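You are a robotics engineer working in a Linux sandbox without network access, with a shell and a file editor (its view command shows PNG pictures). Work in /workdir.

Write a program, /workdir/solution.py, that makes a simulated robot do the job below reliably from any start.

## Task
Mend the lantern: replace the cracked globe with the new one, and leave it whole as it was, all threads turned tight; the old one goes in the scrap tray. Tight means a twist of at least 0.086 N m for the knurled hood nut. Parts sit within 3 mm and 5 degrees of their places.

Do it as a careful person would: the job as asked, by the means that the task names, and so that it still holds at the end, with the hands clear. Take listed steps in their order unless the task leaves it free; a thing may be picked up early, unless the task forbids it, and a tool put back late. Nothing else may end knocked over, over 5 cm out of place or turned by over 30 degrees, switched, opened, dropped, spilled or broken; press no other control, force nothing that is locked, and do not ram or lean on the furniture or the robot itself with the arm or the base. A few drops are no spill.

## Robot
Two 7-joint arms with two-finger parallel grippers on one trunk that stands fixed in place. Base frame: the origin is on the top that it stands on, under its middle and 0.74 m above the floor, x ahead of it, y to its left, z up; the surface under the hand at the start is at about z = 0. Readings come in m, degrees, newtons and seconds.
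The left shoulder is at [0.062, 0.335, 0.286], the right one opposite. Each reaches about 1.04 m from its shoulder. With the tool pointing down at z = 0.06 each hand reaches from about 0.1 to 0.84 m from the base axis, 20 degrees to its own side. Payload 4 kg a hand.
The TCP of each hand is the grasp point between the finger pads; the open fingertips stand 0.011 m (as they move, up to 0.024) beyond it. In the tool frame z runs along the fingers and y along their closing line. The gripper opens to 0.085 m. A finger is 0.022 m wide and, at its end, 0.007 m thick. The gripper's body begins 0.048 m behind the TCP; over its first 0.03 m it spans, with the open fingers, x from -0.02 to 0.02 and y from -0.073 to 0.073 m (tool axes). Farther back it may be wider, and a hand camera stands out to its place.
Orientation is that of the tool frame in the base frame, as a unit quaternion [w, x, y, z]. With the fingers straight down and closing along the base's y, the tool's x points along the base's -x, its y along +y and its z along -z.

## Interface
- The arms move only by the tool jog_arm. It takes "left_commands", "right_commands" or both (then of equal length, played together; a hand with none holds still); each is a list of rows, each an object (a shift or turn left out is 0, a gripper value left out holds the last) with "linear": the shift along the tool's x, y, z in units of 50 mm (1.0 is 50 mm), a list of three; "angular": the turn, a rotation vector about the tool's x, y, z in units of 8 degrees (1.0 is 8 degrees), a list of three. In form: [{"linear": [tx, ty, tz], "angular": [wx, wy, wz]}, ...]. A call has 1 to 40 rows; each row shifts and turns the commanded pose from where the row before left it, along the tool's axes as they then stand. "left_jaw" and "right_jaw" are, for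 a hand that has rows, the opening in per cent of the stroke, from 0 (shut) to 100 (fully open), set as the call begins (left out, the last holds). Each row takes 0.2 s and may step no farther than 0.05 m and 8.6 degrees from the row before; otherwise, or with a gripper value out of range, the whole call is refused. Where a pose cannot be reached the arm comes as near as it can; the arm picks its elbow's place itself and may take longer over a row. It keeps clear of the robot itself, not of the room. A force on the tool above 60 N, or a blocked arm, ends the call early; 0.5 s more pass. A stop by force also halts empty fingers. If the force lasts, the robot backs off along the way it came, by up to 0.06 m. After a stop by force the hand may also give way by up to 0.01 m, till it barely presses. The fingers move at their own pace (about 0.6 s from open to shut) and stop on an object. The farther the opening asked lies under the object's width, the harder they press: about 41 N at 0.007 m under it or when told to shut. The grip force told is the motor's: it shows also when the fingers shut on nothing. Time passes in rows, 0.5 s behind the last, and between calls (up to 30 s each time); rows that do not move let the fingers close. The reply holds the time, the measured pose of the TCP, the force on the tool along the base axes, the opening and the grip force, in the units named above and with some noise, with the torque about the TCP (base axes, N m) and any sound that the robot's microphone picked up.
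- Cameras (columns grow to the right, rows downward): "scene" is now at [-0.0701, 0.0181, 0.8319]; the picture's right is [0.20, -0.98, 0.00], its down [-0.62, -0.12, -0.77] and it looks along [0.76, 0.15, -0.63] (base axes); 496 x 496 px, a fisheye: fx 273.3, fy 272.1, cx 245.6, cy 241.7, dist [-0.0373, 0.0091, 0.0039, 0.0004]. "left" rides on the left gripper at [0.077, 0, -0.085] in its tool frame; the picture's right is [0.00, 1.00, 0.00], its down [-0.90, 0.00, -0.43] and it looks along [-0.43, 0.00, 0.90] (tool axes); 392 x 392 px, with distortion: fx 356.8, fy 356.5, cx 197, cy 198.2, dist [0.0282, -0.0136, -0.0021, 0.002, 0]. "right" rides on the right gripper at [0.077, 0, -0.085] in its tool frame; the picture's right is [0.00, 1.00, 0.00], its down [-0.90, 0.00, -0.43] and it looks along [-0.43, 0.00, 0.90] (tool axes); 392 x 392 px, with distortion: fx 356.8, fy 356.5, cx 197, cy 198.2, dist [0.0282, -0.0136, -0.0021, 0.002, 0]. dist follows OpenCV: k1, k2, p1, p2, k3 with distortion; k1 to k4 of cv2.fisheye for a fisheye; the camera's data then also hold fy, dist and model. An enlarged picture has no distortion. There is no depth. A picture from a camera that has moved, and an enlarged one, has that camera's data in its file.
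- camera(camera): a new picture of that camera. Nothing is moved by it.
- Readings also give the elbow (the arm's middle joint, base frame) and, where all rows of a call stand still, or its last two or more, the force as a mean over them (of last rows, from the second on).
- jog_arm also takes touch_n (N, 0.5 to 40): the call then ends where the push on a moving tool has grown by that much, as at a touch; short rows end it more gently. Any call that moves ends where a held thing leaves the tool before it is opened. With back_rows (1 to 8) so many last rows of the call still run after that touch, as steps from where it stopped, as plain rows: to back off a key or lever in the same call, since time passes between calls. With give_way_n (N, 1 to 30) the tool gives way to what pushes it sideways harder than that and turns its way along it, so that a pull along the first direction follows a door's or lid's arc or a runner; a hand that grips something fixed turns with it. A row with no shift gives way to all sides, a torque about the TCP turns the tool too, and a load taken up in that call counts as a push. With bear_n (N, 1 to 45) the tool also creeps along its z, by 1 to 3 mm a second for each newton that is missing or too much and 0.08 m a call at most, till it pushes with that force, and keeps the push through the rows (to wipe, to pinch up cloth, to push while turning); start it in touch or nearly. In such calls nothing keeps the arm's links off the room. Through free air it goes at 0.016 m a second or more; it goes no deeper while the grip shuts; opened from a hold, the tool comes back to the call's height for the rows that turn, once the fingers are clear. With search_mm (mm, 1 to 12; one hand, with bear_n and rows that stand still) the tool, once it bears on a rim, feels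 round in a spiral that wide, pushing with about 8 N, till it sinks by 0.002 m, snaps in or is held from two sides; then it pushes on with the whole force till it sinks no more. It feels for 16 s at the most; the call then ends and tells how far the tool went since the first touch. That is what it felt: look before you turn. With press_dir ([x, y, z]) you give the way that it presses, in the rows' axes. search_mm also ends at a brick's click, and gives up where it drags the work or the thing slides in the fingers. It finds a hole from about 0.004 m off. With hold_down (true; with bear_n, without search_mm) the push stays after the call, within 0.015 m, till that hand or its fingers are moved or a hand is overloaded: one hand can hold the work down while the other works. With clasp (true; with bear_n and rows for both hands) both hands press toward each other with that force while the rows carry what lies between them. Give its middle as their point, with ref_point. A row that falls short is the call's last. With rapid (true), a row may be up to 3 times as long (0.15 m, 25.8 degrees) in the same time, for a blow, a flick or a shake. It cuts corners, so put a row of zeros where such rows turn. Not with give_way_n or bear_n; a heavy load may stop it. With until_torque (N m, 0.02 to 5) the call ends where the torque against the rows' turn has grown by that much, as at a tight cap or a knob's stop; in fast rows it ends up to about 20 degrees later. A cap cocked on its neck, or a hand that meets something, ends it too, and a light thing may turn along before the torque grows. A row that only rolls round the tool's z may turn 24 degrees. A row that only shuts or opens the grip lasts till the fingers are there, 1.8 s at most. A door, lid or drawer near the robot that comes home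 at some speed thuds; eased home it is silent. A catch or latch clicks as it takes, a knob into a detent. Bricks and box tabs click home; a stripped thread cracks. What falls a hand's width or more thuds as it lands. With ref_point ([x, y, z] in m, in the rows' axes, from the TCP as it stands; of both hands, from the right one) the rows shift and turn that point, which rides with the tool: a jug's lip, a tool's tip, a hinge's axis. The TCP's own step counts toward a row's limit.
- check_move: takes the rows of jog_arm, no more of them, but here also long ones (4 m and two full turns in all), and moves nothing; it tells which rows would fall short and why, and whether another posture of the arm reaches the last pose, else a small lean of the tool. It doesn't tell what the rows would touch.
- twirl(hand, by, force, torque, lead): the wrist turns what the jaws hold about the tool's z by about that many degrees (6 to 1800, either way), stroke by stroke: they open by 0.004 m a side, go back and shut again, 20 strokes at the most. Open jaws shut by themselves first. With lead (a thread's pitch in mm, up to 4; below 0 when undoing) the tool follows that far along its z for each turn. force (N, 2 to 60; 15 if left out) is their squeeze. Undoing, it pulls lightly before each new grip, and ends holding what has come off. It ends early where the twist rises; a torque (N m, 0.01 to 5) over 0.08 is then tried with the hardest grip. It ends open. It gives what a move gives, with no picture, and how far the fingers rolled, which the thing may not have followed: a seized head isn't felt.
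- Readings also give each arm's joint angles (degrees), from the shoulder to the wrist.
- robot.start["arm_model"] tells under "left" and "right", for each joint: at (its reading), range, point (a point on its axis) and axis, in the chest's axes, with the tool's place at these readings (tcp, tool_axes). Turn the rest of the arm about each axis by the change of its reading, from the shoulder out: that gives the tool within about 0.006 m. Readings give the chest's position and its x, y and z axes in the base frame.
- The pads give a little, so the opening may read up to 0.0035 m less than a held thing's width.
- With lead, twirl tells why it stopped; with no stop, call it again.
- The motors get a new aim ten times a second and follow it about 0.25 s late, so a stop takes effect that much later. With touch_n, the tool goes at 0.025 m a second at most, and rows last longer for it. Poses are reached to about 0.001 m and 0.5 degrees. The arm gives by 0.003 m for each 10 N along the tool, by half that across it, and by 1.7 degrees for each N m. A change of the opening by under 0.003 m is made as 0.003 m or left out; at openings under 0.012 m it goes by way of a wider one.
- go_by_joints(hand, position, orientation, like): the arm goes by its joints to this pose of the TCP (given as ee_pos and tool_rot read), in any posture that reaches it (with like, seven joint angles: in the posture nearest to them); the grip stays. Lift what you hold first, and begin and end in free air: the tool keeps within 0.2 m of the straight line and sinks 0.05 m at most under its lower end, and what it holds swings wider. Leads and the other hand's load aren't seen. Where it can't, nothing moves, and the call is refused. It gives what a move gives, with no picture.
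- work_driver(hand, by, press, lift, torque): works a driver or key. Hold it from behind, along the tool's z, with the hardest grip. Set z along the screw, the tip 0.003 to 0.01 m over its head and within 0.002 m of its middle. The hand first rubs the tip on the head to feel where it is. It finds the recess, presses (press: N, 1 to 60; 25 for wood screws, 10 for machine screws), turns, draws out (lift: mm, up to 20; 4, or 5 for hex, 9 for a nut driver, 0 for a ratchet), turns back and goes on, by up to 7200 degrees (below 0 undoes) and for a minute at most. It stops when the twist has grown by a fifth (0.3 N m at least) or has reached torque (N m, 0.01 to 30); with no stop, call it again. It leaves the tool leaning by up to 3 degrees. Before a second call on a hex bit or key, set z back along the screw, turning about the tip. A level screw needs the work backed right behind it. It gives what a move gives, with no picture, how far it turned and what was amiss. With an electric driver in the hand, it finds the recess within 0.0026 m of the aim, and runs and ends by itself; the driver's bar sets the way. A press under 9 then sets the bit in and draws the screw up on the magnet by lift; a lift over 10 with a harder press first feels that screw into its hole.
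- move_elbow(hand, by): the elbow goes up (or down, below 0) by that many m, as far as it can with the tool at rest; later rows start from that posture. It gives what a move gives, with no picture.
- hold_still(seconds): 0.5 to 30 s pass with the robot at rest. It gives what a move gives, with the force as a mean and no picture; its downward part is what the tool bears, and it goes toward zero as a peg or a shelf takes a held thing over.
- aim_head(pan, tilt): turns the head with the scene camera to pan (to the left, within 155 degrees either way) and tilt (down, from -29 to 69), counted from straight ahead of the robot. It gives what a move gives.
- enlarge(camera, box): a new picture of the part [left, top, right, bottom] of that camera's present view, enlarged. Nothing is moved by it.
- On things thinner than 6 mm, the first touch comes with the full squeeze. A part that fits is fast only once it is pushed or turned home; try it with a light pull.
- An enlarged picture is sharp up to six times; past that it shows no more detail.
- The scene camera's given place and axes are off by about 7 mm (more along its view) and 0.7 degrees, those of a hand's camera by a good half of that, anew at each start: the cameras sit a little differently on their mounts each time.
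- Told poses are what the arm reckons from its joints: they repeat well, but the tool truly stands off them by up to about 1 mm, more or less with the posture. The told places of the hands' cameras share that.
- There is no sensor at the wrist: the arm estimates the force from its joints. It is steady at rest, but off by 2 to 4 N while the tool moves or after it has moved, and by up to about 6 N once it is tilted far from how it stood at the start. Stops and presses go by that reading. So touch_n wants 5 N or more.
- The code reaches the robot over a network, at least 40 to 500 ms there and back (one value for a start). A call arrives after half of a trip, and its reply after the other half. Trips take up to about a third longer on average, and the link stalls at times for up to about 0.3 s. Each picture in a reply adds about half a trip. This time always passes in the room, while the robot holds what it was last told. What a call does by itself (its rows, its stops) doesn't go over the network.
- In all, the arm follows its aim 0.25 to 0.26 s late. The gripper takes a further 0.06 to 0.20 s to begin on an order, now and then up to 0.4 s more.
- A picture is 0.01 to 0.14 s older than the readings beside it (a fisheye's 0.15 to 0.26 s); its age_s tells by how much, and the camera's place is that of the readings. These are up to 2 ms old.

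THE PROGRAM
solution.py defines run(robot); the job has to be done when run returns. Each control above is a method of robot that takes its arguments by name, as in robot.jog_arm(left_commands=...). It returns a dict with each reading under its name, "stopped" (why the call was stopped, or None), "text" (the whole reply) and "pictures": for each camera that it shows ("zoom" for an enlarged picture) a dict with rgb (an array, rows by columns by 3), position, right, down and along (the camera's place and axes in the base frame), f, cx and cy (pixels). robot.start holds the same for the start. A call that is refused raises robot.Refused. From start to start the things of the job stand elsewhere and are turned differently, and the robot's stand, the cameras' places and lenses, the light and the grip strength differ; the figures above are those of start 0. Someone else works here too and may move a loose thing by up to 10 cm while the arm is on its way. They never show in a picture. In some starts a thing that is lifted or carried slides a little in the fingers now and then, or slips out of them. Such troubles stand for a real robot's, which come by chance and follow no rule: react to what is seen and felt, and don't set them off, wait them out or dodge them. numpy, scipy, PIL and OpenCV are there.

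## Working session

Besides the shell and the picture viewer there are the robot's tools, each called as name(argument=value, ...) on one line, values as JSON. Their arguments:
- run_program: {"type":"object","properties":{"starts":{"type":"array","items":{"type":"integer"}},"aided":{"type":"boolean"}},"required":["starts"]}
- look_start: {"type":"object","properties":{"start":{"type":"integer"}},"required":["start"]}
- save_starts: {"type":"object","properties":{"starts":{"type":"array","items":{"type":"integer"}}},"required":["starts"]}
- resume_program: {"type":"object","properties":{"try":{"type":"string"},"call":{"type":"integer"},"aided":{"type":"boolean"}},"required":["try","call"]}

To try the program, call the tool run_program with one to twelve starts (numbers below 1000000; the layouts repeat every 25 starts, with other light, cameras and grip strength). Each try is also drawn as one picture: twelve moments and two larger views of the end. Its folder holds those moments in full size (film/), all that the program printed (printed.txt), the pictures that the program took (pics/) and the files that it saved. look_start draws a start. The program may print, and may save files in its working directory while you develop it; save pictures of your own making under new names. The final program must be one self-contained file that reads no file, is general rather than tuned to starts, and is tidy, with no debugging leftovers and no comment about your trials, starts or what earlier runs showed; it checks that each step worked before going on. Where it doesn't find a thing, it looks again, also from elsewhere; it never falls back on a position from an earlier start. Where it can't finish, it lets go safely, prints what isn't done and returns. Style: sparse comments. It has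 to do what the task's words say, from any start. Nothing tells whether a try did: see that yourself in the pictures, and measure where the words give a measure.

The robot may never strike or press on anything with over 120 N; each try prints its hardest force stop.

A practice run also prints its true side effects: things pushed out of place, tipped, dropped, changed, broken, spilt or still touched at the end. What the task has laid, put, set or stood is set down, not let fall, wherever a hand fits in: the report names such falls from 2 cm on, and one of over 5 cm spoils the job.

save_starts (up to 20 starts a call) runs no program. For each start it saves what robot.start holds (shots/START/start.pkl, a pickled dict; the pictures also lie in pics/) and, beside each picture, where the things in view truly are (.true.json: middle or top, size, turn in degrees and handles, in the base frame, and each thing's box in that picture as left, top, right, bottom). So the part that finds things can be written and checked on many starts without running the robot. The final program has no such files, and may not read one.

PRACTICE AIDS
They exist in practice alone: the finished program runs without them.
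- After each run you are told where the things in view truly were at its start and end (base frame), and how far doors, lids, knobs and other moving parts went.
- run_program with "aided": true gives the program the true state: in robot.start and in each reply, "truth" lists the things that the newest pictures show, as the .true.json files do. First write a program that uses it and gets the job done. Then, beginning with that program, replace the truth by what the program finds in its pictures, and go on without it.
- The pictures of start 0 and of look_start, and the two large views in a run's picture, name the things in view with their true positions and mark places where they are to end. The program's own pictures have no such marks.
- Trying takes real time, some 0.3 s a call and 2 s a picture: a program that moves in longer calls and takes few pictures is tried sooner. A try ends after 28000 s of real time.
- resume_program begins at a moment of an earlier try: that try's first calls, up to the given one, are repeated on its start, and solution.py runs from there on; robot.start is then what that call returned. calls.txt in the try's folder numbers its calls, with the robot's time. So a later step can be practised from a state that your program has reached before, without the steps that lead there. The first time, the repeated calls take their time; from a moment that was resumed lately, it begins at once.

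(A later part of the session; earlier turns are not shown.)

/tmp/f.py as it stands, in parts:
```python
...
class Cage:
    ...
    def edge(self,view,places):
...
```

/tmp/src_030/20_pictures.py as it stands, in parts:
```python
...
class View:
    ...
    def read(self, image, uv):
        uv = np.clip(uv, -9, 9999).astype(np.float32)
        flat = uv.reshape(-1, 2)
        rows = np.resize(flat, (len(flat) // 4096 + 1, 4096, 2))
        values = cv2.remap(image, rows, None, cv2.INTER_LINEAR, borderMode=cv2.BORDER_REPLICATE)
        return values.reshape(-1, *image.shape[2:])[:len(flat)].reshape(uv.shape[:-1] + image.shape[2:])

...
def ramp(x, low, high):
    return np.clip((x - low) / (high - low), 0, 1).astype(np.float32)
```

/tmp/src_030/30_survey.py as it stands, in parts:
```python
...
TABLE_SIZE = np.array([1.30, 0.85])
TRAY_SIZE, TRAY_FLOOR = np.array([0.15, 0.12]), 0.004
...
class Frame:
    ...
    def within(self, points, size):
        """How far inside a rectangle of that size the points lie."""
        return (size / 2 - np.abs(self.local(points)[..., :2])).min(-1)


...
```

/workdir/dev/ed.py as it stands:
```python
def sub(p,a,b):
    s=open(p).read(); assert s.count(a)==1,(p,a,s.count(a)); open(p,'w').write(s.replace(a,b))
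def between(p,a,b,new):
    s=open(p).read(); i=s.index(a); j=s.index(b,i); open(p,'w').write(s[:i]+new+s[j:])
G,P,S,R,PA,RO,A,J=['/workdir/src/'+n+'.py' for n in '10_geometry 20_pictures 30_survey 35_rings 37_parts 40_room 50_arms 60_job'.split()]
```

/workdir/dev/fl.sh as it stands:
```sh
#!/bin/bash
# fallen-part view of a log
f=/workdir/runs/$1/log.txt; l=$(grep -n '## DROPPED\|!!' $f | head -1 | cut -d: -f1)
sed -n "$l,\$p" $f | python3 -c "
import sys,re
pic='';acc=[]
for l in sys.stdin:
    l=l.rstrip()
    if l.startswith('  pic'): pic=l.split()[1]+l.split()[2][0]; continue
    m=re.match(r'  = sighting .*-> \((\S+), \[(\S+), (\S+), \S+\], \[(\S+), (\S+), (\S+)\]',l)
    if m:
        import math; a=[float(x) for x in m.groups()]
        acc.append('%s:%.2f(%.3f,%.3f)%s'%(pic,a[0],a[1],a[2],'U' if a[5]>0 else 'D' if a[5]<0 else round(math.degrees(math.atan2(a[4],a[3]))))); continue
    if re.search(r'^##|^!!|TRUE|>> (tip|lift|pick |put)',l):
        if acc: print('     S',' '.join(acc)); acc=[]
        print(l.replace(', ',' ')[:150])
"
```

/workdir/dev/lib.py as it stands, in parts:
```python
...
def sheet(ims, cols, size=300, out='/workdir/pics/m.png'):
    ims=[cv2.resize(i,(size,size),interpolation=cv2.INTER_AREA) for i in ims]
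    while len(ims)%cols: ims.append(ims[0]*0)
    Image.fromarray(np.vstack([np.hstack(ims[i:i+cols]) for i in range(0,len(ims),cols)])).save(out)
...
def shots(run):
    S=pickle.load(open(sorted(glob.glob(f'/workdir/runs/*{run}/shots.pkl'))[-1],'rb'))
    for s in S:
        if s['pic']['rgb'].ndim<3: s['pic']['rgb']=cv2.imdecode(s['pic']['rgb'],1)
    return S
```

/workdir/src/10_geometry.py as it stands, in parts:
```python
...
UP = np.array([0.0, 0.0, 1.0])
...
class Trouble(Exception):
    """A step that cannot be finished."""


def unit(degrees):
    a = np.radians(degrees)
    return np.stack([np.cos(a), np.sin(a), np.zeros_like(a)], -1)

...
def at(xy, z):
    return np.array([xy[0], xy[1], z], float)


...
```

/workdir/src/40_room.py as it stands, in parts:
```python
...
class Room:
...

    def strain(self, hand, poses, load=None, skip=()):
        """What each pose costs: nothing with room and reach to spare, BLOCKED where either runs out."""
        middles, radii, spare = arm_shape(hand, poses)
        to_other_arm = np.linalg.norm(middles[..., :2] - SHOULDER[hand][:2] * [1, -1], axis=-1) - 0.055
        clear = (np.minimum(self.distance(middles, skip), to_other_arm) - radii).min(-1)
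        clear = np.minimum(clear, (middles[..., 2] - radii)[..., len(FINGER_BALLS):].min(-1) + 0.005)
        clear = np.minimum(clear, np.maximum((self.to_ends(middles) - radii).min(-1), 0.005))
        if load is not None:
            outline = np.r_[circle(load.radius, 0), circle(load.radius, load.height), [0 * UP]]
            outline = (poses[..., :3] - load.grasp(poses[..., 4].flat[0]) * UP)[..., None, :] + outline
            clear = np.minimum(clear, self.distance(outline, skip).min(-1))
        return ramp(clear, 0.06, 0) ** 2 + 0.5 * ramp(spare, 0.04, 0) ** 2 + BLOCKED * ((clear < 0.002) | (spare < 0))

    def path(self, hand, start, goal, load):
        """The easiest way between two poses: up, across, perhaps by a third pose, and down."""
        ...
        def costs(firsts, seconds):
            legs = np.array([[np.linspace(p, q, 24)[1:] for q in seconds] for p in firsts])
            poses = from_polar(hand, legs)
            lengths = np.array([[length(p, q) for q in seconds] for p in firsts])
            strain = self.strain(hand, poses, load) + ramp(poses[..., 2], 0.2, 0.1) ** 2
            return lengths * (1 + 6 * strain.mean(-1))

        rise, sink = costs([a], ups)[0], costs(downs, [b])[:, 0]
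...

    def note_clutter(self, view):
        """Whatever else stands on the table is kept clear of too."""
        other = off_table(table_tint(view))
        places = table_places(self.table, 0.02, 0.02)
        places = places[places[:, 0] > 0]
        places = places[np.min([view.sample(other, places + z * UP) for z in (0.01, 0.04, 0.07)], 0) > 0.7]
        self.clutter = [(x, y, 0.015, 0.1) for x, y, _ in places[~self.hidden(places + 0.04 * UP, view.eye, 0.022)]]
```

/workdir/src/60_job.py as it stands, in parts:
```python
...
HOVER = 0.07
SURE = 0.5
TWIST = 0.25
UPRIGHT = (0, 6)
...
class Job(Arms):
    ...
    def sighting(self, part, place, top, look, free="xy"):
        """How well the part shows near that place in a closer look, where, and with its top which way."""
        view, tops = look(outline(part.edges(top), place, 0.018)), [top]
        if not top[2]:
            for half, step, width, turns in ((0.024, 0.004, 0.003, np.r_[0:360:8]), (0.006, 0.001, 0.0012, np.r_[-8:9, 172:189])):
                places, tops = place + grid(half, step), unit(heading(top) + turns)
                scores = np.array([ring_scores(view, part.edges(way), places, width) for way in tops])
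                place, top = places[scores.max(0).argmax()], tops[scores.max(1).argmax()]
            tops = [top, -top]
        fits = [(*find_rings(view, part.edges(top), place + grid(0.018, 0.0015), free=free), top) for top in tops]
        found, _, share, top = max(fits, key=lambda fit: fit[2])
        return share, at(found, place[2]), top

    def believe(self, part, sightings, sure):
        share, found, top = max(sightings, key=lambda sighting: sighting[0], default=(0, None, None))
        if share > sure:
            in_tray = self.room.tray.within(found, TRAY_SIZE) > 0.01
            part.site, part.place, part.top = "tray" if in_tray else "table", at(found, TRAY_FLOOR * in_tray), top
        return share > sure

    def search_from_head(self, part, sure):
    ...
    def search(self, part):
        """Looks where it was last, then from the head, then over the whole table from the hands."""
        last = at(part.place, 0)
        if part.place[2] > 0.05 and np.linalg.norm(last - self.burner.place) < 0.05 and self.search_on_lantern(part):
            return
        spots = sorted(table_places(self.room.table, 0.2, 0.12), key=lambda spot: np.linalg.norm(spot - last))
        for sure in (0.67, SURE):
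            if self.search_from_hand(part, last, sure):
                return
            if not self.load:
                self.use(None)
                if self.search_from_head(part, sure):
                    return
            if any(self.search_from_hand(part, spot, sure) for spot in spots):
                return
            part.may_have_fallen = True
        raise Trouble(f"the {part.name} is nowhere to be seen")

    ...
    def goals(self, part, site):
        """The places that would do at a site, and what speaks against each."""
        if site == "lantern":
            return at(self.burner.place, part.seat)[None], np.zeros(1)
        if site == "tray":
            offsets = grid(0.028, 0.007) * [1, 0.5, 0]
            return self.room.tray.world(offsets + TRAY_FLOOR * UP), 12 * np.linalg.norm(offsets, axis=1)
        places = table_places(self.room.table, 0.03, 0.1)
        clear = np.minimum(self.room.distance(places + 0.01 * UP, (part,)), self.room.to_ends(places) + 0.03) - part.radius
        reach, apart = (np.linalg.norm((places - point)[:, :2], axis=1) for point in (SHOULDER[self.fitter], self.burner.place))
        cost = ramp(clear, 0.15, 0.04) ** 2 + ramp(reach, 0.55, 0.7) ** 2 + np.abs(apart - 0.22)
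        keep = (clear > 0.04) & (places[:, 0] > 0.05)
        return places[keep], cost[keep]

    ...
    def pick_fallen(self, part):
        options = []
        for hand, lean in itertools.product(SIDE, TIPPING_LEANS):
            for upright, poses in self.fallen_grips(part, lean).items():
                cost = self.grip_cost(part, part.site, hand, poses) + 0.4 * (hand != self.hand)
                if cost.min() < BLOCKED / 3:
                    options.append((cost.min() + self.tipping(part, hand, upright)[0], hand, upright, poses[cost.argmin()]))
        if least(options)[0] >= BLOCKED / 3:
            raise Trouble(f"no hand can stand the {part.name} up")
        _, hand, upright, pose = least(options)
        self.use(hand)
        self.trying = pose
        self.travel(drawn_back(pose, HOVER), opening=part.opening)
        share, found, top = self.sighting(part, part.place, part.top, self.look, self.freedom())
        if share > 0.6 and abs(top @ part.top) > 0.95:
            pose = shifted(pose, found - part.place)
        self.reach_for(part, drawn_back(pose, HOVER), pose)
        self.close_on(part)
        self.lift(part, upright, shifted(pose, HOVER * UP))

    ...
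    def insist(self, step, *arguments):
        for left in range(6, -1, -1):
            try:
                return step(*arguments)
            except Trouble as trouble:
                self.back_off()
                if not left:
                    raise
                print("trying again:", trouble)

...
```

View /workdir/runs/032_start562/film.png

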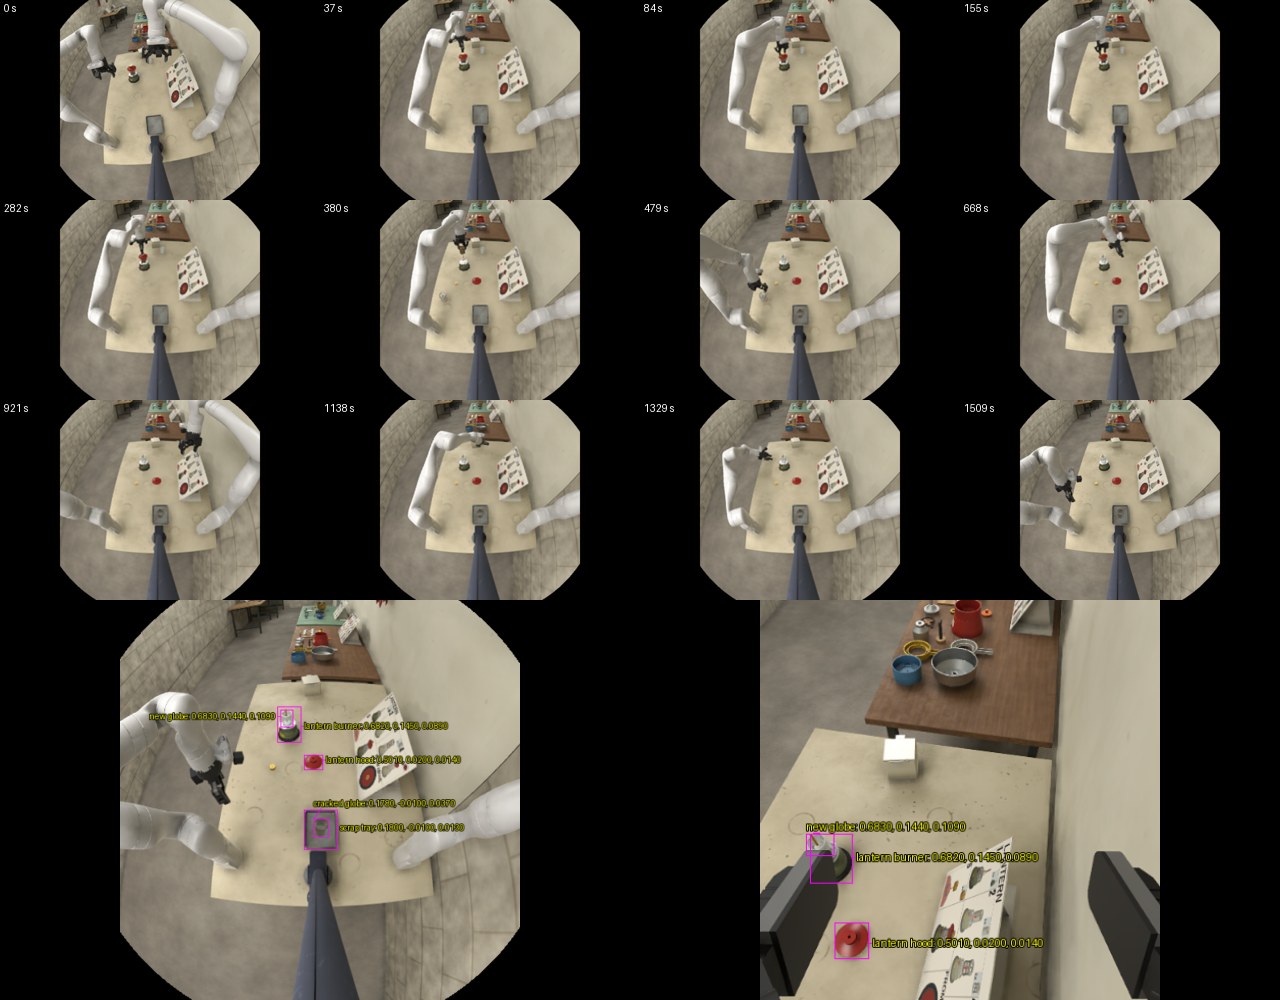

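```bash
cd /workdir && cat > /tmp/e.py <<'EOF'
exec(open('/workdir/dev/ed.py').read())
sub(J,'''        cost = ramp(clear, 0.15, 0.04) ** 2 + ramp(reach, 0.55, 0.7) ** 2 + np.abs(apart - 0.22)
''','''        cost = ramp(clear, 0.15, 0.04) ** 2 + ramp(reach, 0.55, 0.7) ** 2 + np.abs(apart - 0.22) + self.room.brink(places)
''')
sub(RO,'''    def strain(self, hand''','''    def brink(self, points):
        """What speaks against having a part that near the table's open edge."""
        return 0.7 * ramp(TABLE_SIZE[1] / 2 + (points - self.table.middle) @ self.to_wall, 0.35, 0.05) ** 2

    def strain(self, hand''')
sub(RO,'''            strain = self.strain(hand, poses, load) + ramp(poses[..., 2], 0.2, 0.1) ** 2
''','''            strain = self.strain(hand, poses, load) + ramp(poses[..., 2], 0.2, 0.1) ** 2
            strain += self.brink(poses[..., :3]) * bool(load)
''')
sub(J,'''        share, found, top = max(sightings, key=lambda sighting: sighting[0], default=(0, None, None))
        if share > sure:
            in_tray = self.room.tray.within(found, TRAY_SIZE) > 0.01
            part.site, part.place, part.top = "tray" if in_tray else "table", at(found, TRAY_FLOOR * in_tray), top
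        return share > sure
''','''        share, found, top = max(sightings, key=lambda sighting: sighting[0], default=(0, None, UP))
        if share < sure or share < SURE_FALLEN and top[2] <= 0:
            return False
        in_tray = self.room.tray.within(found, TRAY_SIZE) > 0.01
        part.site, part.place, part.top = "tray" if in_tray else "table", at(found, TRAY_FLOOR * in_tray), top
        return True
''')
sub(J,'SURE = 0.5\n','SURE, SURE_FALLEN, CERTAIN = 0.5, 0.6, 0.67\n')
sub(J,'for sure in (0.67, SURE):','for sure in (CERTAIN, SURE):')
sub(J,'if share > 0.6 and abs(top','if share > SURE_FALLEN and abs(top')
sub(J,'raise Trouble(f"the {part.name} is nowhere to be seen")','raise Missing(f"the {part.name} is nowhere to be seen")')
sub(G,'''    """A step that cannot be finished."""
''','''    """A step that cannot be finished."""


class Missing(Trouble):
    """A part that no search has found."""
''')
sub(J,'''                if not left:
                    raise''','''                if not left or isinstance(trouble, Missing):
                    raise''')
EOF
python3 /tmp/e.py && (python3 dev/fake.py 0 1 2 3 4 5 6 7 8 9 10 11 12 > /tmp/f1.txt 2>&1 &) ; python3 dev/fake.py 13 14 15 16 17 18 19 20 21 22 23 24 > /tmp/f2.txt 2>&1; sleep 15; cat /tmp/f1.txt /tmp/f2.txt | sed 's/new:.0>lan gua:.0>lan hoo:.0>lan nut:.0>lan/ok/; s/caddy 9.000 //'
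```

```text
0  t 265 cpu 5 clutter 0 L[0.404 0.038] N[0.413 0.283] T[ 0.365 -0.28 ]
    nut:l0>tab[0.61, 0.25] hoo:l0>tab[0.22, 0.1] gua:l0>tab[0.52, 0.43] cra:l0>tra ok stroke 250
1  t 297 cpu 6 caddy 0.028 clutter 0 L[0.239 0.01 ] N[0.19  0.368] T[ 0.27 -0.37]
    nut:l0>tab[0.33, 0.21] hoo:l0>tab[0.51, 0.3] gua:l0>tab[0.18, -0.18] cra:l6>tra new:l-30>tab[0.33, 0.36] ok stroke 250
2  t 259 cpu 5 clutter 1 L[0.417 0.054] N[ 0.254 -0.088] T[0.695 0.025]
    nut:l0>tab[0.22, 0.09] hoo:l0>tab[0.43, -0.15] gua:l0>tab[0.13, -0.15] cra:l6>tra ok stroke 250
3  t 260 cpu 6 clutter 6 L[0.469 0.013] N[0.616 0.099] T[ 0.165 -0.02 ]
    nut:l0>tab[0.33, 0.18] hoo:l0>tab[0.48, 0.24] gua:l0>tab[0.2, -0.2] cra:l0>tra ok stroke 250
4 (guess) t 256 cpu 3 clutter 0 L[0.308 0.053] N[0.313 0.228] T[ 0.36 -0.27]
    nut:r0>tab[0.16, 0.17] hoo:r0>tab[0.19, -0.07] gua:r0>tab[0.37, -0.1] cra:r0>tra ok stroke 250
5  t 261 cpu 5 clutter 0 L[0.674 0.128] N[ 0.657 -0.021] T[ 0.185 -0.005]
    nut:l0>tab[0.47, 0.05] hoo:l0>tab[0.47, 0.23] gua:l0>tab[0.29, 0.2] cra:l0>tra ok stroke 250
6  t 285 cpu 6 clutter 4 L[0.302 0.157] N[0.242 0.313] T[ 0.063 -0.16 ]
    nut:r0>tab[0.2, -0.01] hoo:r0>tab[0.12, 0.16] gua:r0>tab[0.31, -0.33] cra:r0>tab[0.2, -0.1] cra:r-15>tra ok stroke 250
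7  t 317 cpu 6 clutter 1 L[ 0.558 -0.001] N[ 0.904 -0.097] T[ 0.185 -0.   ]
    nut:l0>tab[0.41, 0.14] hoo:l0>tab[0.59, 0.23] gua:l0>tab[0.38, -0.01] cra:l0>tra new:r35>tab[0.26, 0.2] ok stroke 250
8  t 281 cpu 5 caddy 0.155 clutter 0 L[0.683 0.056] N[0.876 0.07 ] T[ 0.24 -0.01]
    nut:l0>tab[0.47, 0.03] hoo:l6>tab[0.5, 0.21] gua:l6>tab[0.32, 0.18] cra:l6>tra new:l35>tab[0.68, 0.27] new:l6>lan gua:l6>lan hoo:l6>lan nut:l0>lan stroke 250
9 (guess) t 264 cpu 3 clutter 0 L[0.361 0.134] N[0.305 0.274] T[ 0.36 -0.27]
    nut:r0>tab[0.25, -0.04] hoo:r0>tab[0.16, 0.17] gua:r0>tab[0.58, -0.31] cra:r0>tra ok stroke 250
10  t 285 cpu 6 clutter 0 L[0.503 0.06 ] N[0.892 0.014] T[ 0.185 -0.015]
    nut:l0>tab[0.32, 0.19] hoo:l0>tab[0.62, 0.25] gua:l0>tab[0.17, -0.2] cra:l0>tra new:l35>tab[0.68, 0.1] ok stroke 250
11  t 256 cpu 5 caddy 0.151 clutter 0 L[0.233 0.302] N[0.218 0.013] T[ 0.3  -0.32]
    nut:r0>tab[0.3, 0.14] hoo:r0>tab[0.15, 0.14] gua:r0>tab[0.33, -0.07] cra:r0>tra ok stroke 200
12  t 288 cpu 5 clutter 2 L[0.682 0.144] N[ 0.928 -0.041] T[ 0.19  -0.015]
    nut:l0>tab[0.48, 0.03] hoo:l0>tab[0.45, 0.21] gua:l0>tab[0.27, 0.18] cra:l0>tra new:l50>tab[0.6, -0.03] ok stroke 250
13  t 301 cpu 6 caddy 0.032 clutter 0 L[0.222 0.032] N[0.262 0.358] T[ 0.305 -0.31 ]
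    nut:l0>tab[0.45, 0.29] hoo:l0>tab[0.56, 0.41] gua:l0>tab[0.33, 0.23] cra:l0>tra new:l-15>tab[0.32, 0.41] ok stroke 250
14 (guess) t 269 cpu 3 clutter 0 L[0.243 0.055] N[0.259 0.307] T[ 0.31 -0.32]
    nut:r0>tab[0.25, -0.13] hoo:r0>tab[0.52, -0.34] gua:r0>tab[0.34, 0.2] cra:r0>tra ok stroke 250
15 (guess) t 265 cpu 3 clutter 0 L[0.332 0.287] N[0.236 0.055] T[ 0.3 -0.3]
    nut:l0>tab[0.4, 0.08] hoo:l0>tab[0.34, -0.07] gua:l0>tab[0.52, 0.38] cra:l0>tra ok stroke 250
16  t 265 cpu 5 caddy 0.123 clutter 0 L[0.177 0.166] N[0.336 0.355] T[ 0.36  -0.275]
    nut:l0>tab[0.3, -0.02] hoo:l0>tab[0.39, 0.13] gua:l0>tab[0.54, 0.31] cra:l0>tra ok stroke 250
17 (guess) t 260 cpu 3 clutter 0 L[0.243 0.06 ] N[0.296 0.26 ] T[ 0.36 -0.27]
    nut:r0>tab[0.34, -0.07] hoo:r0>tab[0.16, -0.1] gua:r0>tab[0.16, 0.2] cra:r0>tra ok stroke 250
18  t 264 cpu 5 caddy 0.138 clutter 0 L[0.29  0.238] N[0.405 0.36 ] T[ 0.36 -0.29]
    nut:l0>tab[0.33, 0.02] hoo:l0>tab[0.6, 0.29] gua:l0>tab[0.21, -0.07] cra:l0>tra ok stroke 250
trying again: no hand can bring the new globe to the lantern
trying again: no hand can bring the new globe to the lantern
trying again: no hand can bring the new globe to the lantern
trying again: no hand can bring the new globe to the lantern
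trying again: no hand can bring the new globe to the lantern
trying again: no hand can bring the new globe to the lantern
19 (guess) t 151 cpu 3 clutter 0 L[0.479 0.133] N[ 0.804 -0.046] T[ 0.23 -0.01]
    nut:l0>tab[0.43, 0.35] hoo:l0>tab[0.61, 0.32] gua:l0>tab[0.28, 0.23] cra:l0>tra FAIL Trouble('no hand can bring the new globe to the lantern')
20  t 259 cpu 5 clutter 2 L[ 0.521 -0.057] N[0.478 0.131] T[ 0.18 -0.01]
    nut:l0>tab[0.32, 0.19] hoo:l0>tab[0.65, 0.19] gua:l0>tab[0.38, 0.04] cra:l0>tra ok stroke 250
21  t 259 cpu 5 clutter 0 L[ 0.393 -0.091] N[0.067 0.133] T[0.715 0.01 ]
    nut:r0>tab[0.23, 0.05] hoo:r0>tab[0.59, -0.22] gua:r0>tab[0.2, -0.1] cra:r6>tra ok stroke 250
22  t 293 cpu 6 caddy 0.146 clutter 2 L[ 0.681 -0.123] N[ 0.858 -0.113] T[0.519 0.042]
    nut:r0>tab[0.67, -0.33] hoo:r0>tab[0.2, 0.13] gua:r0>tab[0.32, 0.04] cra:r0>tra new:r22>tab[0.38, 0.19] ok stroke 250
23  t 252 cpu 5 clutter 4 L[ 0.38 -0.13] N[ 0.182 -0.032] T[0.715 0.005]
    nut:r0>tab[0.6, -0.19] hoo:r0>tab[0.47, -0.31] gua:r0>tab[0.54, -0.07] cra:r6>tra ok stroke 250
24 (guess) t 258 cpu 3 clutter 0 L[0.264 0.073] N[0.221 0.336] T[ 0.31 -0.32]
    nut:r0>tab[0.31, -0.1] hoo:r0>tab[0.4, 0.2] gua:r0>tab[0.19, -0.1] cra:r0>tra ok stroke 250
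```

```bash
cd /workdir && cat dev/slips.py; python3 dev/slips.py 2>&1 | tail -50
```

```text
import glob,re
for f in sorted(glob.glob('/workdir/runs/0[12]*/log.txt')):
    L=open(f).read().split('\n'); part=None
    for i,l in enumerate(L):
        m=re.match(r'>> (put|pick) \(([a-z ]+),',l)
        if m: part=m.group(2); what=l[3:50]
        if ('left the tool' in l or 'slipped' in l) and l.startswith('!!'):
            prev=[x for x in L[max(0,i-8):i] if re.match(r'\d+\.\d jog',x)]
            pos=[re.search(r'(\[[^]]*\]) (\[[^]]*\]) F',x).group(1) for x in prev[-3:-1]]
            key={'nut':'K','hood':'H','guard':'G','cracked globe':'O','new globe':'N'}[part]
            tr=next((re.search(key+r'\[[^;]*',x).group(0) for x in L[i:i+40] if 'TRUE' in x and key+'[' in x),'')
            print(f.split('/')[-2],what,pos,re.search(r'row \d+',l).group(0) if 'row' in l else '','->',tr)
019_start21 put (nut, lantern, [0.3933, -0.0907, 0.168]) []  -> 
019_start21 put (nut, lantern, [0.3933, -0.0907, 0.168]) [] row 1 -> 
021_start208 pick (cracked globe, left, 6) ['[0.6824, 0.0546, 0.1905]', '[0.6823, 0.0545, 0.1901]'] row 5 -> O[0.683, 0.056, 0.109] y-169.0 t0
021_start208 pick (hood, left, 6) ['[0.492, 0.1063, 0.0801]', '[0.4921, 0.1062, 0.0801]'] row 5 -> H[0.493, 0.115, 0.014] y-175.0 t0
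021_start211 put (nut, table, [0.3182, 0.1443, 0.0]) ['[0.3186, 0.1447, 0.1279]', '[0.3187, 0.1445, 0.1276]'] row 11 -> K[0.315, 0.136, 0.007] y-68.0 t0
023_start201 put (nut, table, [0.1638, -0.1385, 0.0]) ['[0.2393, 0.01, 0.2207]', '[0.1635, -0.1392, 0.1957]'] row 23 -> K[0.169, -0.134, 0.007] y-60.0 t0
023_start201 pick (hood, left, 0) ['[0.3127, 0.1912, 0.0839]', '[0.3127, 0.1912, 0.0839]'] row 4 -> H[0.308, 0.187, 0.014] y49.0 t0
023_start222 pick (nut, right, 0) ['[0.6645, -0.2962, 0.0981]', '[0.6646, -0.2961, 0.098]'] row 6 -> K[0.669, -0.306, 0.007] y-110.0 t0
023_start303 pick (cracked globe, left, 0) ['[0.469, 0.0113, 0.2352]', '[0.469, 0.0113, 0.235]'] row 9 -> O[0.47, 0.013, 0.109] y-172.0 t0
026_start400 pick (new globe, left, 0) ['[0.4133, 0.2834, 0.1073]', '[0.413, 0.2836, 0.1072]'] row 5 -> N[0.417, 0.285, 0.033] y41.0 t0
026_start400 put (new globe, lantern, [0.4038, 0.0375, 0.076 ['[0.4175, 0.2848, 0.1308]', '[0.4296, 0.2221, 0.2037]'] row 4 -> N[0.38, 0.335, 0.025] y32.0 t90
026_start409 pick (hood, right, 0) ['[0.1661, 0.1643, 0.0896]', '[0.1661, 0.1644, 0.09]'] row 5 -> H[0.162, 0.167, 0.014] y-115.0 t0
026_start417 pick (guard, right, 0) ['[0.2424, 0.0594, 0.1902]', '[0.2426, 0.0595, 0.1902]'] row 5 -> G[0.241, 0.061, 0.11] y-120.0 t0
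026_start420 pick (nut, left, 0) ['[0.5985, 0.2577, 0.092]', '[0.5986, 0.2577, 0.0919]'] row 6 -> K[0.6, 0.256, 0.007] y-117.0 t0
028_start450 pick (nut, left, 0) ['[0.4048, 0.0391, 0.2203]', '[0.4048, 0.0392, 0.2202]']  -> K[0.404, 0.038, 0.181] y6.0 t0
028_start450 pick (guard, left, 58) ['[0.3025, 0.4347, 0.1311]', '[0.3023, 0.4347, 0.1308]'] row 22 -> G[0.12, 0.471, 0.031] y72.0 t90
029_start486 pick (nut, right, 0) ['[0.1368, 0.143, 0.0903]', '[0.1369, 0.1432, 0.0903]'] row 6 -> K[0.137, 0.146, 0.007] y-134.0 t0
```

```bash
cd /workdir && sed -i 's/0\[12\]\*/0[3-9]*/' dev/slips.py && python3 dev/slips.py 2>&1 | tail -30; dev/fl.sh 032_start450 | cut -c1-260 | head -30
```

```text
030_start400 put (guard, table, [0.1521, -0.1622, 0.0]) ['[0.4036, 0.0374, 0.2578]', '[0.1523, -0.163, 0.1447]'] row 16 -> G[0.134, -0.096, 0.031] y174.0 t90
030_start400 put (new globe, lantern, [0.4041, 0.0368, 0.076 ['[0.4007, 0.0374, 0.2487]', '[0.4007, 0.0374, 0.2486]'] row 1 -> N[0.403, 0.038, 0.109] y60.0 t0
030_start507 pick (nut, left, 0) ['[0.467, 0.1999, 0.0839]', '[0.4671, 0.1999, 0.084]'] row 5 -> K[0.467, 0.202, 0.007] y51.0 t0
030_start524 put (guard, lantern, [0.2643, 0.0719, 0.076]) ['[0.1047, 0.1498, 0.1384]', '[0.1442, 0.1094, 0.2399]'] row 5 -> G[0.174, -0.02, 0.034] y-160.0 t180
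031_start549 pick (guard, right, 0) ['[0.2337, -0.0583, 0.1254]', '[0.1575, -0.1379, 0.2047]'] row 28 -> G[0.148, -0.306, 0.034] y-8.0 t0
032_start450 put (guard, lantern, [0.4043, 0.0383, 0.076]) ['[0.154, -0.1623, 0.139]', '[0.2244, -0.1302, 0.2054]'] row 4 -> 
032_start450 put (guard, lantern, [0.4043, 0.0383, 0.076]) ['[0.1342, -0.2679, 0.125]', '[0.3302, 0.2585, 0.1667]'] row 25 -> G[0.292, 0.231, 0.031] y-12.0 t90
032_start560 put (nut, lantern, [0.5025, 0.0586, 0.168]) ['[0.3586, 0.2277, 0.0988]', '[0.3884, 0.2034, 0.2004]'] row 7 -> K[0.377, 0.213, 0.007] y-2.0 t0
032_start562 put (guard, lantern, [0.681, 0.1447, 0.076]) ['[0.3179, 0.2905, 0.1378]', '[0.3859, 0.2729, 0.2111]'] row 4 -> G[0.363, 0.223, -0.709] y-163.0 t90
032_start564 put (new globe, lantern, [0.2441, 0.0549, 0.076 ['[0.258, 0.3048, 0.1293]', '[0.2617, 0.2028, 0.2238]'] row 6 -> N[0.353, 0.257, 0.025] y96.0 t90
032_start564 pick (new globe, right, 0) ['[0.2551, 0.3017, 0.1303]', '[0.2552, 0.3017, 0.1303]'] row 6 -> N[0.256, 0.302, 0.033] y-29.0 t180
032_start564 put (nut, lantern, [0.2439, 0.0554, 0.168]) ['[0.2231, 0.2411, 0.0983]', '[0.2495, 0.1546, 0.2582]'] row 14 -> K[0.246, 0.171, 0.007] y-131.0 t0
!! trying again: stopped in row 4 (left hand): the held thing left the tool; the commanded pose is now the measured one
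     S 55l:0.35(0.305,-0.206)U 56l:0.34(0.356,-0.222)U 57l:0.42(0.361,-0.227)-101 58l:0.41(0.336,-0.221)-94 59l:0.37(0.313,-0.210)D 60l:0.32(0.346,-0.213)D 67s:0.47(0.113,-0.244)U 68s:0.41(0.349,0.022)U 69s:0.40(0.359,0.028)U 70s:0.31(0.130,-0.268)-165 71s:0.2
>> tip (guard)
     S 76r:0.45(0.129,-0.269)D
>> lift (guard 140 [0.1336 -0.2679 0.125 40.0 -40.0])
!! trying again: stopped in row 25 (right hand): the held thing left the tool; the commanded pose is now the measured one
   TRUE G[0.292 0.231 0.031] y-12.0 t90
     S 78l:0.50(0.300,0.222)U 79l:0.42(0.302,0.230)U 80l:0.71(0.292,0.232)78 81l:0.40(0.304,0.229)175 82l:0.47(0.297,0.223)D 83l:0.45(0.301,0.232)D
>> tip (guard)
     S 84l:0.71(0.292,0.231)77
>> lift (guard -40 [0.2966 0.2519 0.104 -102.0 50.0])
   TRUE G[0.329 0.26 0.034] y5.0 t0
     S 86l:0.91(0.330,0.260)U 87l:0.90(0.330,0.260)U 88l:0.32(0.324,0.258)94 89l:0.31(0.323,0.261)74 90l:0.48(0.330,0.260)D 91l:0.42(0.330,0.256)D
>> pick (guard left 0)
>> lift (guard 0 [0.329 0.2598 0.1382 -15.2884 0.0])
>> put (guard lantern [0.4043 0.0383 0.076])
   TRUE G[0.404 0.038 0.222] y1.0 t1
   TRUE G[0.405 0.037 0.11] y1.0 t0
>> pick (hood left 0)
>> lift (hood 0 [0.6019 0.2874 0.1096 -4.9293 0.0])
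>> put (hood lantern [0.4048 0.0383 0.142])
   TRUE H[0.404 0.038 0.201] y-90.0 t1
   TRUE H[0.404 0.038 0.202] y-90.0 t1
   TRUE N[0.404 0.039 0.109] y55.0 t0; G[0.403 0.039 0.11] y1.0 t0; H[0.404 0.039 0.155] y-88.0 t0
>> pick (nut left 0)
>> lift (nut 0 [0.2131 0.1078 0.0979 -56.307 0.0])
>> put (nut lantern [0.4044 0.0384 0.168])
   TRUE K[0.405 0.039 0.198] y8.0 t1
   TRUE K[0.405 0.039 0.199] y8.0 t1
   TRUE N[0.405 0.039 0.109] y56.0 t0; G[0.404 0.039 0.11] y-1.0 t0; H[0.404 0.039 0.155] y-89.0 t0; K[0.404 0.038 0.18] y137.0 t0
```

```bash
cd /workdir && dev/fl.sh 032_start564 | cut -c1-300 | head -16; cat dev/show2.py; grep -n "pic\|TRUE" runs/032_start564/log.txt | sed -n 55,110p | cut -c1-100 | paste -s | cut -c1-2500
```

```text
!! trying again: stopped in row 6 (right hand): the held thing left the tool; the commanded pose is now the measured one
   TRUE N[0.353 0.257 0.025] y96.0 t90
     S 48r:0.72(0.174,0.180)U 49r:0.25(0.221,0.108)U 50r:0.72(0.355,0.255)-173 51r:0.67(0.355,0.256)8
>> tip (new globe)
     S 52r:0.47(0.356,0.258)11
>> lift (new globe 58 [0.3361 0.2525 0.0985 -173.0 -32.0])
   TRUE N[0.254 0.303 0.033] y-26.0 t180
     S 54r:1.00(0.255,0.303)U 55r:0.74(0.172,0.201)U 56r:0.21(0.234,0.304)175 57r:0.23(0.250,0.308)142
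>> pick (new globe right 0)
>> lift (new globe 0 [0.2548 0.3018 0.1303 73.4194 0.0])
!! trying again: stopped in row 6 (right hand): the held thing left the tool; the commanded pose is now the measured one
   TRUE N[0.256 0.302 0.033] y-29.0 t180
     S 61r:1.00(0.256,0.302)U 62r:0.73(0.172,0.200)U 63r:0.20(0.247,0.302)-5 64r:0.24(0.249,0.308)144
>> pick (new globe right 0)
>> lift (new globe 0 [0.2561 0.3008 0.1301 73.1668 0.0])
>> put (new globe lantern [0.2441 0.0549 0.076])
import sys; sys.path.insert(0,'/workdir/dev')
from lib import *
ims=[]; cache={}
for a in sys.argv[1:]:
    run,i=a.split(':'); i=int(i)
    if run not in cache: cache[run]=shots(run)
    s=cache[run][i]; v=View(s['pic'], s['mount'] if s['mount'] is not None and s['cam']!='scene' else np.zeros(6)); im=s['pic']['rgb'].copy()
    for name,place,share,_ in s.get('fits',[])[-1:]:
        if name in globals(): im=draw(v,globals()[name],place,im=im)
        cv2.putText(im,'%s %.2f'%(name,share),(5,45),0,0.6,(255,255,0),2)
    cv2.putText(im,a,(5,20),0,0.6,(255,255,0),2); ims.append(im)
sheet(ims,min(4,len(ims)),392)
234:>> pick (guard, right, 0)	237:  pic 34 right	240:  pic 35 right	246:  pic 36 right	255:  pic 37 right	256:   TRUE G[0.132, 0.182, 0.1] y-130.0 t0	271:  pic 38 right	272:   TRUE G[0.134, 0.182, 0.034] y-129.0 t0	276:  pic 39 scene	279:>> pick (cracked globe, right, 0)	282:  pic 40 right	285:  pic 41 right	290:  pic 42 right	301:  pic 43 right	302:   TRUE O[0.309, -0.321, 0.105] y-131.0 t0	319:  pic 44 right	320:   TRUE O[0.31, -0.323, 0.037] y-131.0 t0	325:>> pick (new globe, right, 0)	328:  pic 45 right	334:  pic 46 right	352:  pic 47 right	353:   TRUE N[0.353, 0.257, 0.025] y96.0 t90	354:  pic 48 right	357:  pic 49 right	360:  pic 50 right	364:  pic 51 right	369:>> pick_fallen (new globe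)	372:  pic 52 right	393:  pic 53 right	394:   TRUE N[0.254, 0.303, 0.033] y-26.0 t180	395:  pic 54 right	398:  pic 55 right	401:  pic 56 right	405:  pic 57 right	410:>> pick (new globe, right, 0)	413:  pic 58 right	419:  pic 59 right	436:  pic 60 right	437:   TRUE N[0.256, 0.302, 0.033] y-29.0 t180	438:  pic 61 right	441:  pic 62 right	444:  pic 63 right	448:  pic 64 right	453:>> pick (new globe, right, 0)	456:  pic 65 right	461:  pic 66 right	472:  pic 67 right	473:   TRUE N[0.244, 0.056, 0.221] y-29.0 t180	476:  pic 68 right	495:  pic 69 right	496:   TRUE N[0.243, 0.055, 0.109] y-29.0 t180	499:  pic 70 right	504:>> pick (guard, right, 0)	507:  pic 71 right	513:  pic 72 right	524:  pic 73 right
```

```bash
cd /workdir && python3 - <<'EOF'
import sys; sys.path.insert(0,'/workdir/dev')
from lib import *
S=shots('032_start564')
sheet([S[i]['pic']['rgb'] for i in (45,46,50,52,58,59,48,70)],4,330)
EOF
```

```text
(no output)
```

View /workdir/pics/m.png

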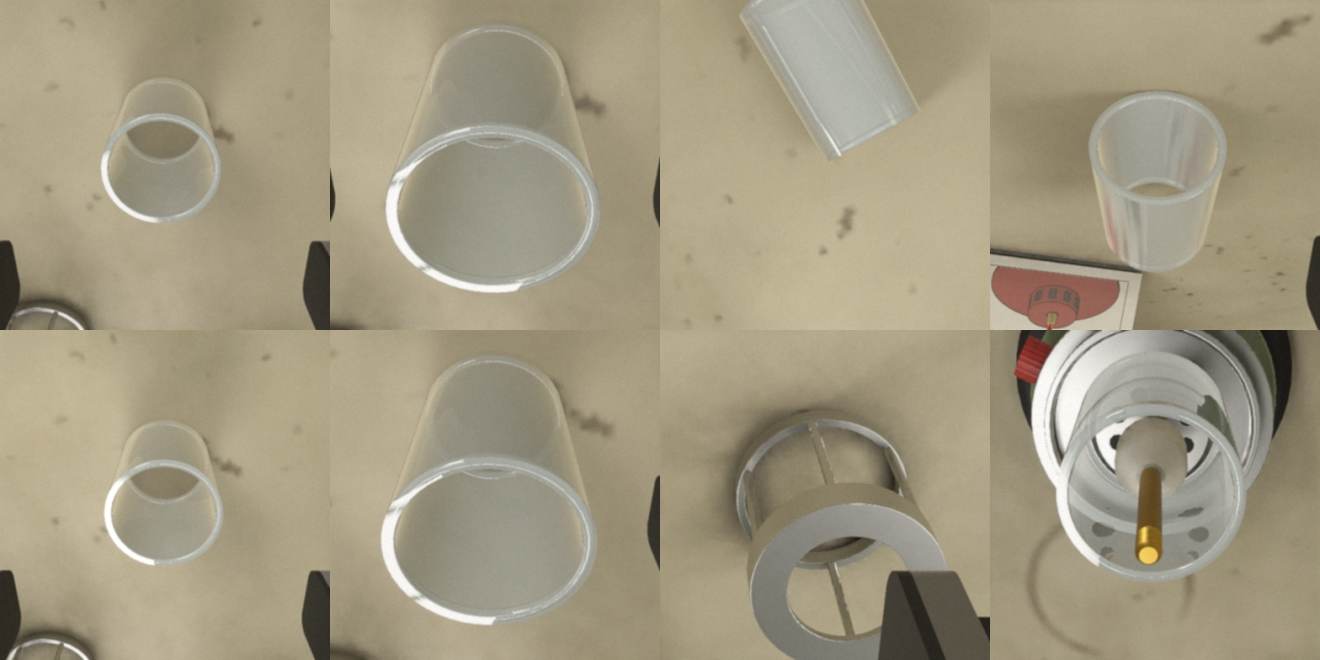

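```bash
cd /workdir && sed -n '352,366p;395,401p;438,444p' runs/032_start564/log.txt | cut -c1-200; python3 dev/show2.py 032_start564:48 032_start564:55 032_start564:62 032_start564:47
```

```text
  pic 47 right
   TRUE N[0.353, 0.257, 0.025] y96.0 t90
  pic 48 right
   fit GLASS [0.1737, 0.1804, 0.0142] share 0.72
  = sighting (new globe, [0.1667, 0.1803, 0.0], [0.0, 0.0, 1.0], method, xyz) -> (0.7166, [0.1737, 0.1804, 0.0], [0.0, 0.0, 1.0])
  pic 49 right
   fit GLASS [0.2209, 0.108, 0.0018] share 0.25
  = sighting (new globe, [0.2067, 0.1153, 0.0], [0.0, 0.0, 1.0], method, xyz) -> (0.2545, [0.2209, 0.108, 0.0], [0.0, 0.0, 1.0])
  pic 50 right
   fit TUBE-173 [0.3554, 0.2548, 0.0105] share 0.72
   fit TUBE7 [0.3554, 0.2549, 0.0104] share 0.70
  = sighting (new globe, [0.3542, 0.2603, 0.0], [1.0, 0.0, 0.0], method, xyz) -> (0.7222, [0.3554, 0.2548, 0.0], [-0.9925, -0.1219, 0.0])
  pic 51 right
   fit TUBE-172 [0.3553, 0.2558, 0.0069] share 0.61
   fit TUBE8 [0.3551, 0.2563, 0.0045] share 0.67
  pic 54 right
   fit GLASS [0.2547, 0.3032, -0.0003] share 1.00
  = sighting (new globe, [0.2563, 0.3034, 0.0], [0.0, 0.0, 1.0], method, xyz) -> (1.0, [0.2547, 0.3032, 0.0], [0.0, 0.0, 1.0])
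  pic 55 right
   fit GLASS [0.1725, 0.2007, 0.0151] share 0.74
  = sighting (new globe, [0.1663, 0.1984, 0.0], [0.0, 0.0, 1.0], method, xyz) -> (0.7398, [0.1725, 0.2007, 0.0], [0.0, 0.0, 1.0])
  pic 56 right
  pic 61 right
   fit GLASS [0.2561, 0.3018, -0.0003] share 1.00
  = sighting (new globe, [0.2576, 0.3017, 0.0], [0.0, 0.0, 1.0], method, xyz) -> (1.0, [0.2561, 0.3018, 0.0], [0.0, 0.0, 1.0])
  pic 62 right
   fit GLASS [0.1725, 0.2004, 0.0149] share 0.73
  = sighting (new globe, [0.1651, 0.1967, 0.0], [0.0, 0.0, 1.0], method, xyz) -> (0.731, [0.1725, 0.2004, 0.0], [0.0, 0.0, 1.0])
  pic 63 right
```

View /workdir/pics/m.png

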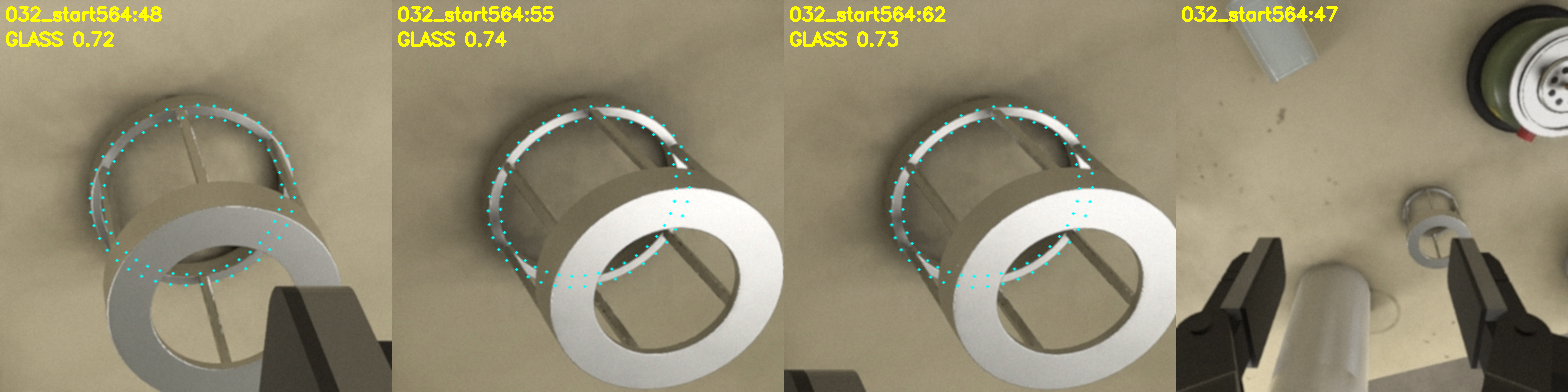

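```bash
cd /workdir && cat > /tmp/e.py <<'EOF'
exec(open('/workdir/dev/ed.py').read())
sub(RO,'''    def note_clutter(self''','''    def explains(self, point, eye, part):
        """Whether an end of another loose part shows just where the point does."""
        loose = [other for other in self.parts if other is not part and other.site in ("table", "tray")]
        ends = [other.place + z * UP for other in loose for z in (0, other.height)]
        sight = (point - eye) / np.linalg.norm(point - eye)
        return any(np.linalg.norm(np.cross(end - point, sight)) < 0.012 for end in ends)

    def note_clutter(self''')
sub(J,'''        return share, at(found, place[2]), top
''','''        if self.room.explains(found + part.height * UP, view.eye, part):
            share = 0
        return share, at(found, place[2]), top
''')
EOF
python3 /tmp/e.py; awk 'length>120 {print FILENAME":"FNR": "length": "$0}' src/*.py
```

```text
src/30_survey.py:96: 126:     return red, ramp(darkness(tint), 0.45, 0.9) * (1 - red), ramp(blueness(tint), 0.02, 0.08) * ramp(darkness(tint), 0.5, 0.2)
src/37_parts.py:13: 127: UPENDED_GUARD = [Ring(0.0305, 0.068, contrast, 0.12), Ring(0.0275, 0.068, contrast, 0.12), Ring(0.0192, 0.002, contrast, 0.12)]
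src/40_room.py:8: 121: CAMERA_BALLS = [(0.081, 0, -0.1, 0.028), (-0.036, 0, -0.098, 0.029)] + [(0.052, y, -0.15, 0.03) for y in (-0.024, 0.024)]
src/40_room.py:9: 127: HAND_BALLS = np.array(FINGER_BALLS + KNUCKLE_BALLS + CAMERA_BALLS + [(0, 0, z, 0.045) for z in (-0.125, -0.18, -0.245, -0.31)])
src/40_room.py:10: 133: ROBOT_POSTS = [(0.062, y, 0.052, 0.33) for y in (-0.335, 0.335)] + [(0, 0, 0.052, 0.12), (0.05, 0, 0.04, 0.12), (-0.035, 0, 0.04, 1)]
src/40_room.py:67: 122:     middles = np.concatenate([tcp[..., None, :] + HAND_BALLS[:, :3] @ np.swapaxes(axes, -1, -2), np.stack(links, -2)], -2)
src/50_arms.py:7: 122:     return np.array(readings[hand + "_ee_pos"]), Rotation.from_quat(np.roll(readings[hand + "_tool_rot"], -1)).as_matrix()
src/60_job.py:17: 125:     return np.concatenate([place + (r.radius + spread + 0.007) * unit(np.arange(0, 360, 30)) + r.height * UP for r in rings])
src/60_job.py:55: 124:             scores, (leaflet, lantern, tray) = zip(*(find(view, table) for find in (find_leaflet, find_lantern, find_tray)))
src/60_job.py:94: 130:             for half, step, width, turns in ((0.024, 0.004, 0.003, np.r_[0:360:8]), (0.006, 0.001, 0.0012, np.r_[-8:9, 172:189])):
src/60_job.py:209: 126:         shifts = np.array(list(itertools.product(np.arange(-9, 10, 1.5), (-3, -1.5, 0, 1.5, 3), np.arange(-8, 27, 2)))) / 1000
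src/60_job.py:213: 123:         fits = [find_rings(view, part.rings, places + part.height * (UP - tilt.apply(UP)), free="pose", tries=1, tilt=tilt)
src/60_job.py:262: 121:         runs = [[turn for turn, _ in run] for ok, run in itertools.groupby(zip(turns, free), lambda pair: pair[1]) if ok]
src/60_job.py:310: 123:         clear = np.minimum(self.room.distance(places + 0.01 * UP, (part,)), self.room.to_ends(places) + 0.03) - part.radius
src/60_job.py:311: 128:         reach, apart = (np.linalg.norm((places - point)[:, :2], axis=1) for point in (SHOULDER[self.fitter], self.burner.place))
src/60_job.py:312: 122:         cost = ramp(clear, 0.15, 0.04) ** 2 + ramp(reach, 0.55, 0.7) ** 2 + np.abs(apart - 0.22) + self.room.brink(places)
src/60_job.py:369: 125:             self.travel(make_poses(at(SHOULDER[self.hand] + 0.385 * unit(way), 0.42), way, self.pose()[4] * bool(self.load)))
src/60_job.py:525: 121:             return {lean + 180: make_poses(part.place + (part.height - TIPPING_DEPTH) * UP, np.arange(0, 360, 10), lean)}
src/60_job.py:531: 121:         """The cost and pose of the best way to set a fallen part down: as near upright as can be, with room to go on."""
src/60_job.py:538: 121:                 now, then = (make_poses(points, bearing(hand, spots), x) for x in (lean, {0: 0, 90: -32}.get(slope, 58)))
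src/60_job.py:539: 128:                 cost = self.grip_cost(part, "table", hand, now) + self.grip_cost(part, "table", hand, then).clip(0, 2) + against
src/60_job.py:549: 124:                     options.append((cost.min() + self.tipping(part, hand, upright)[0], hand, upright, poses[cost.argmin()]))
```

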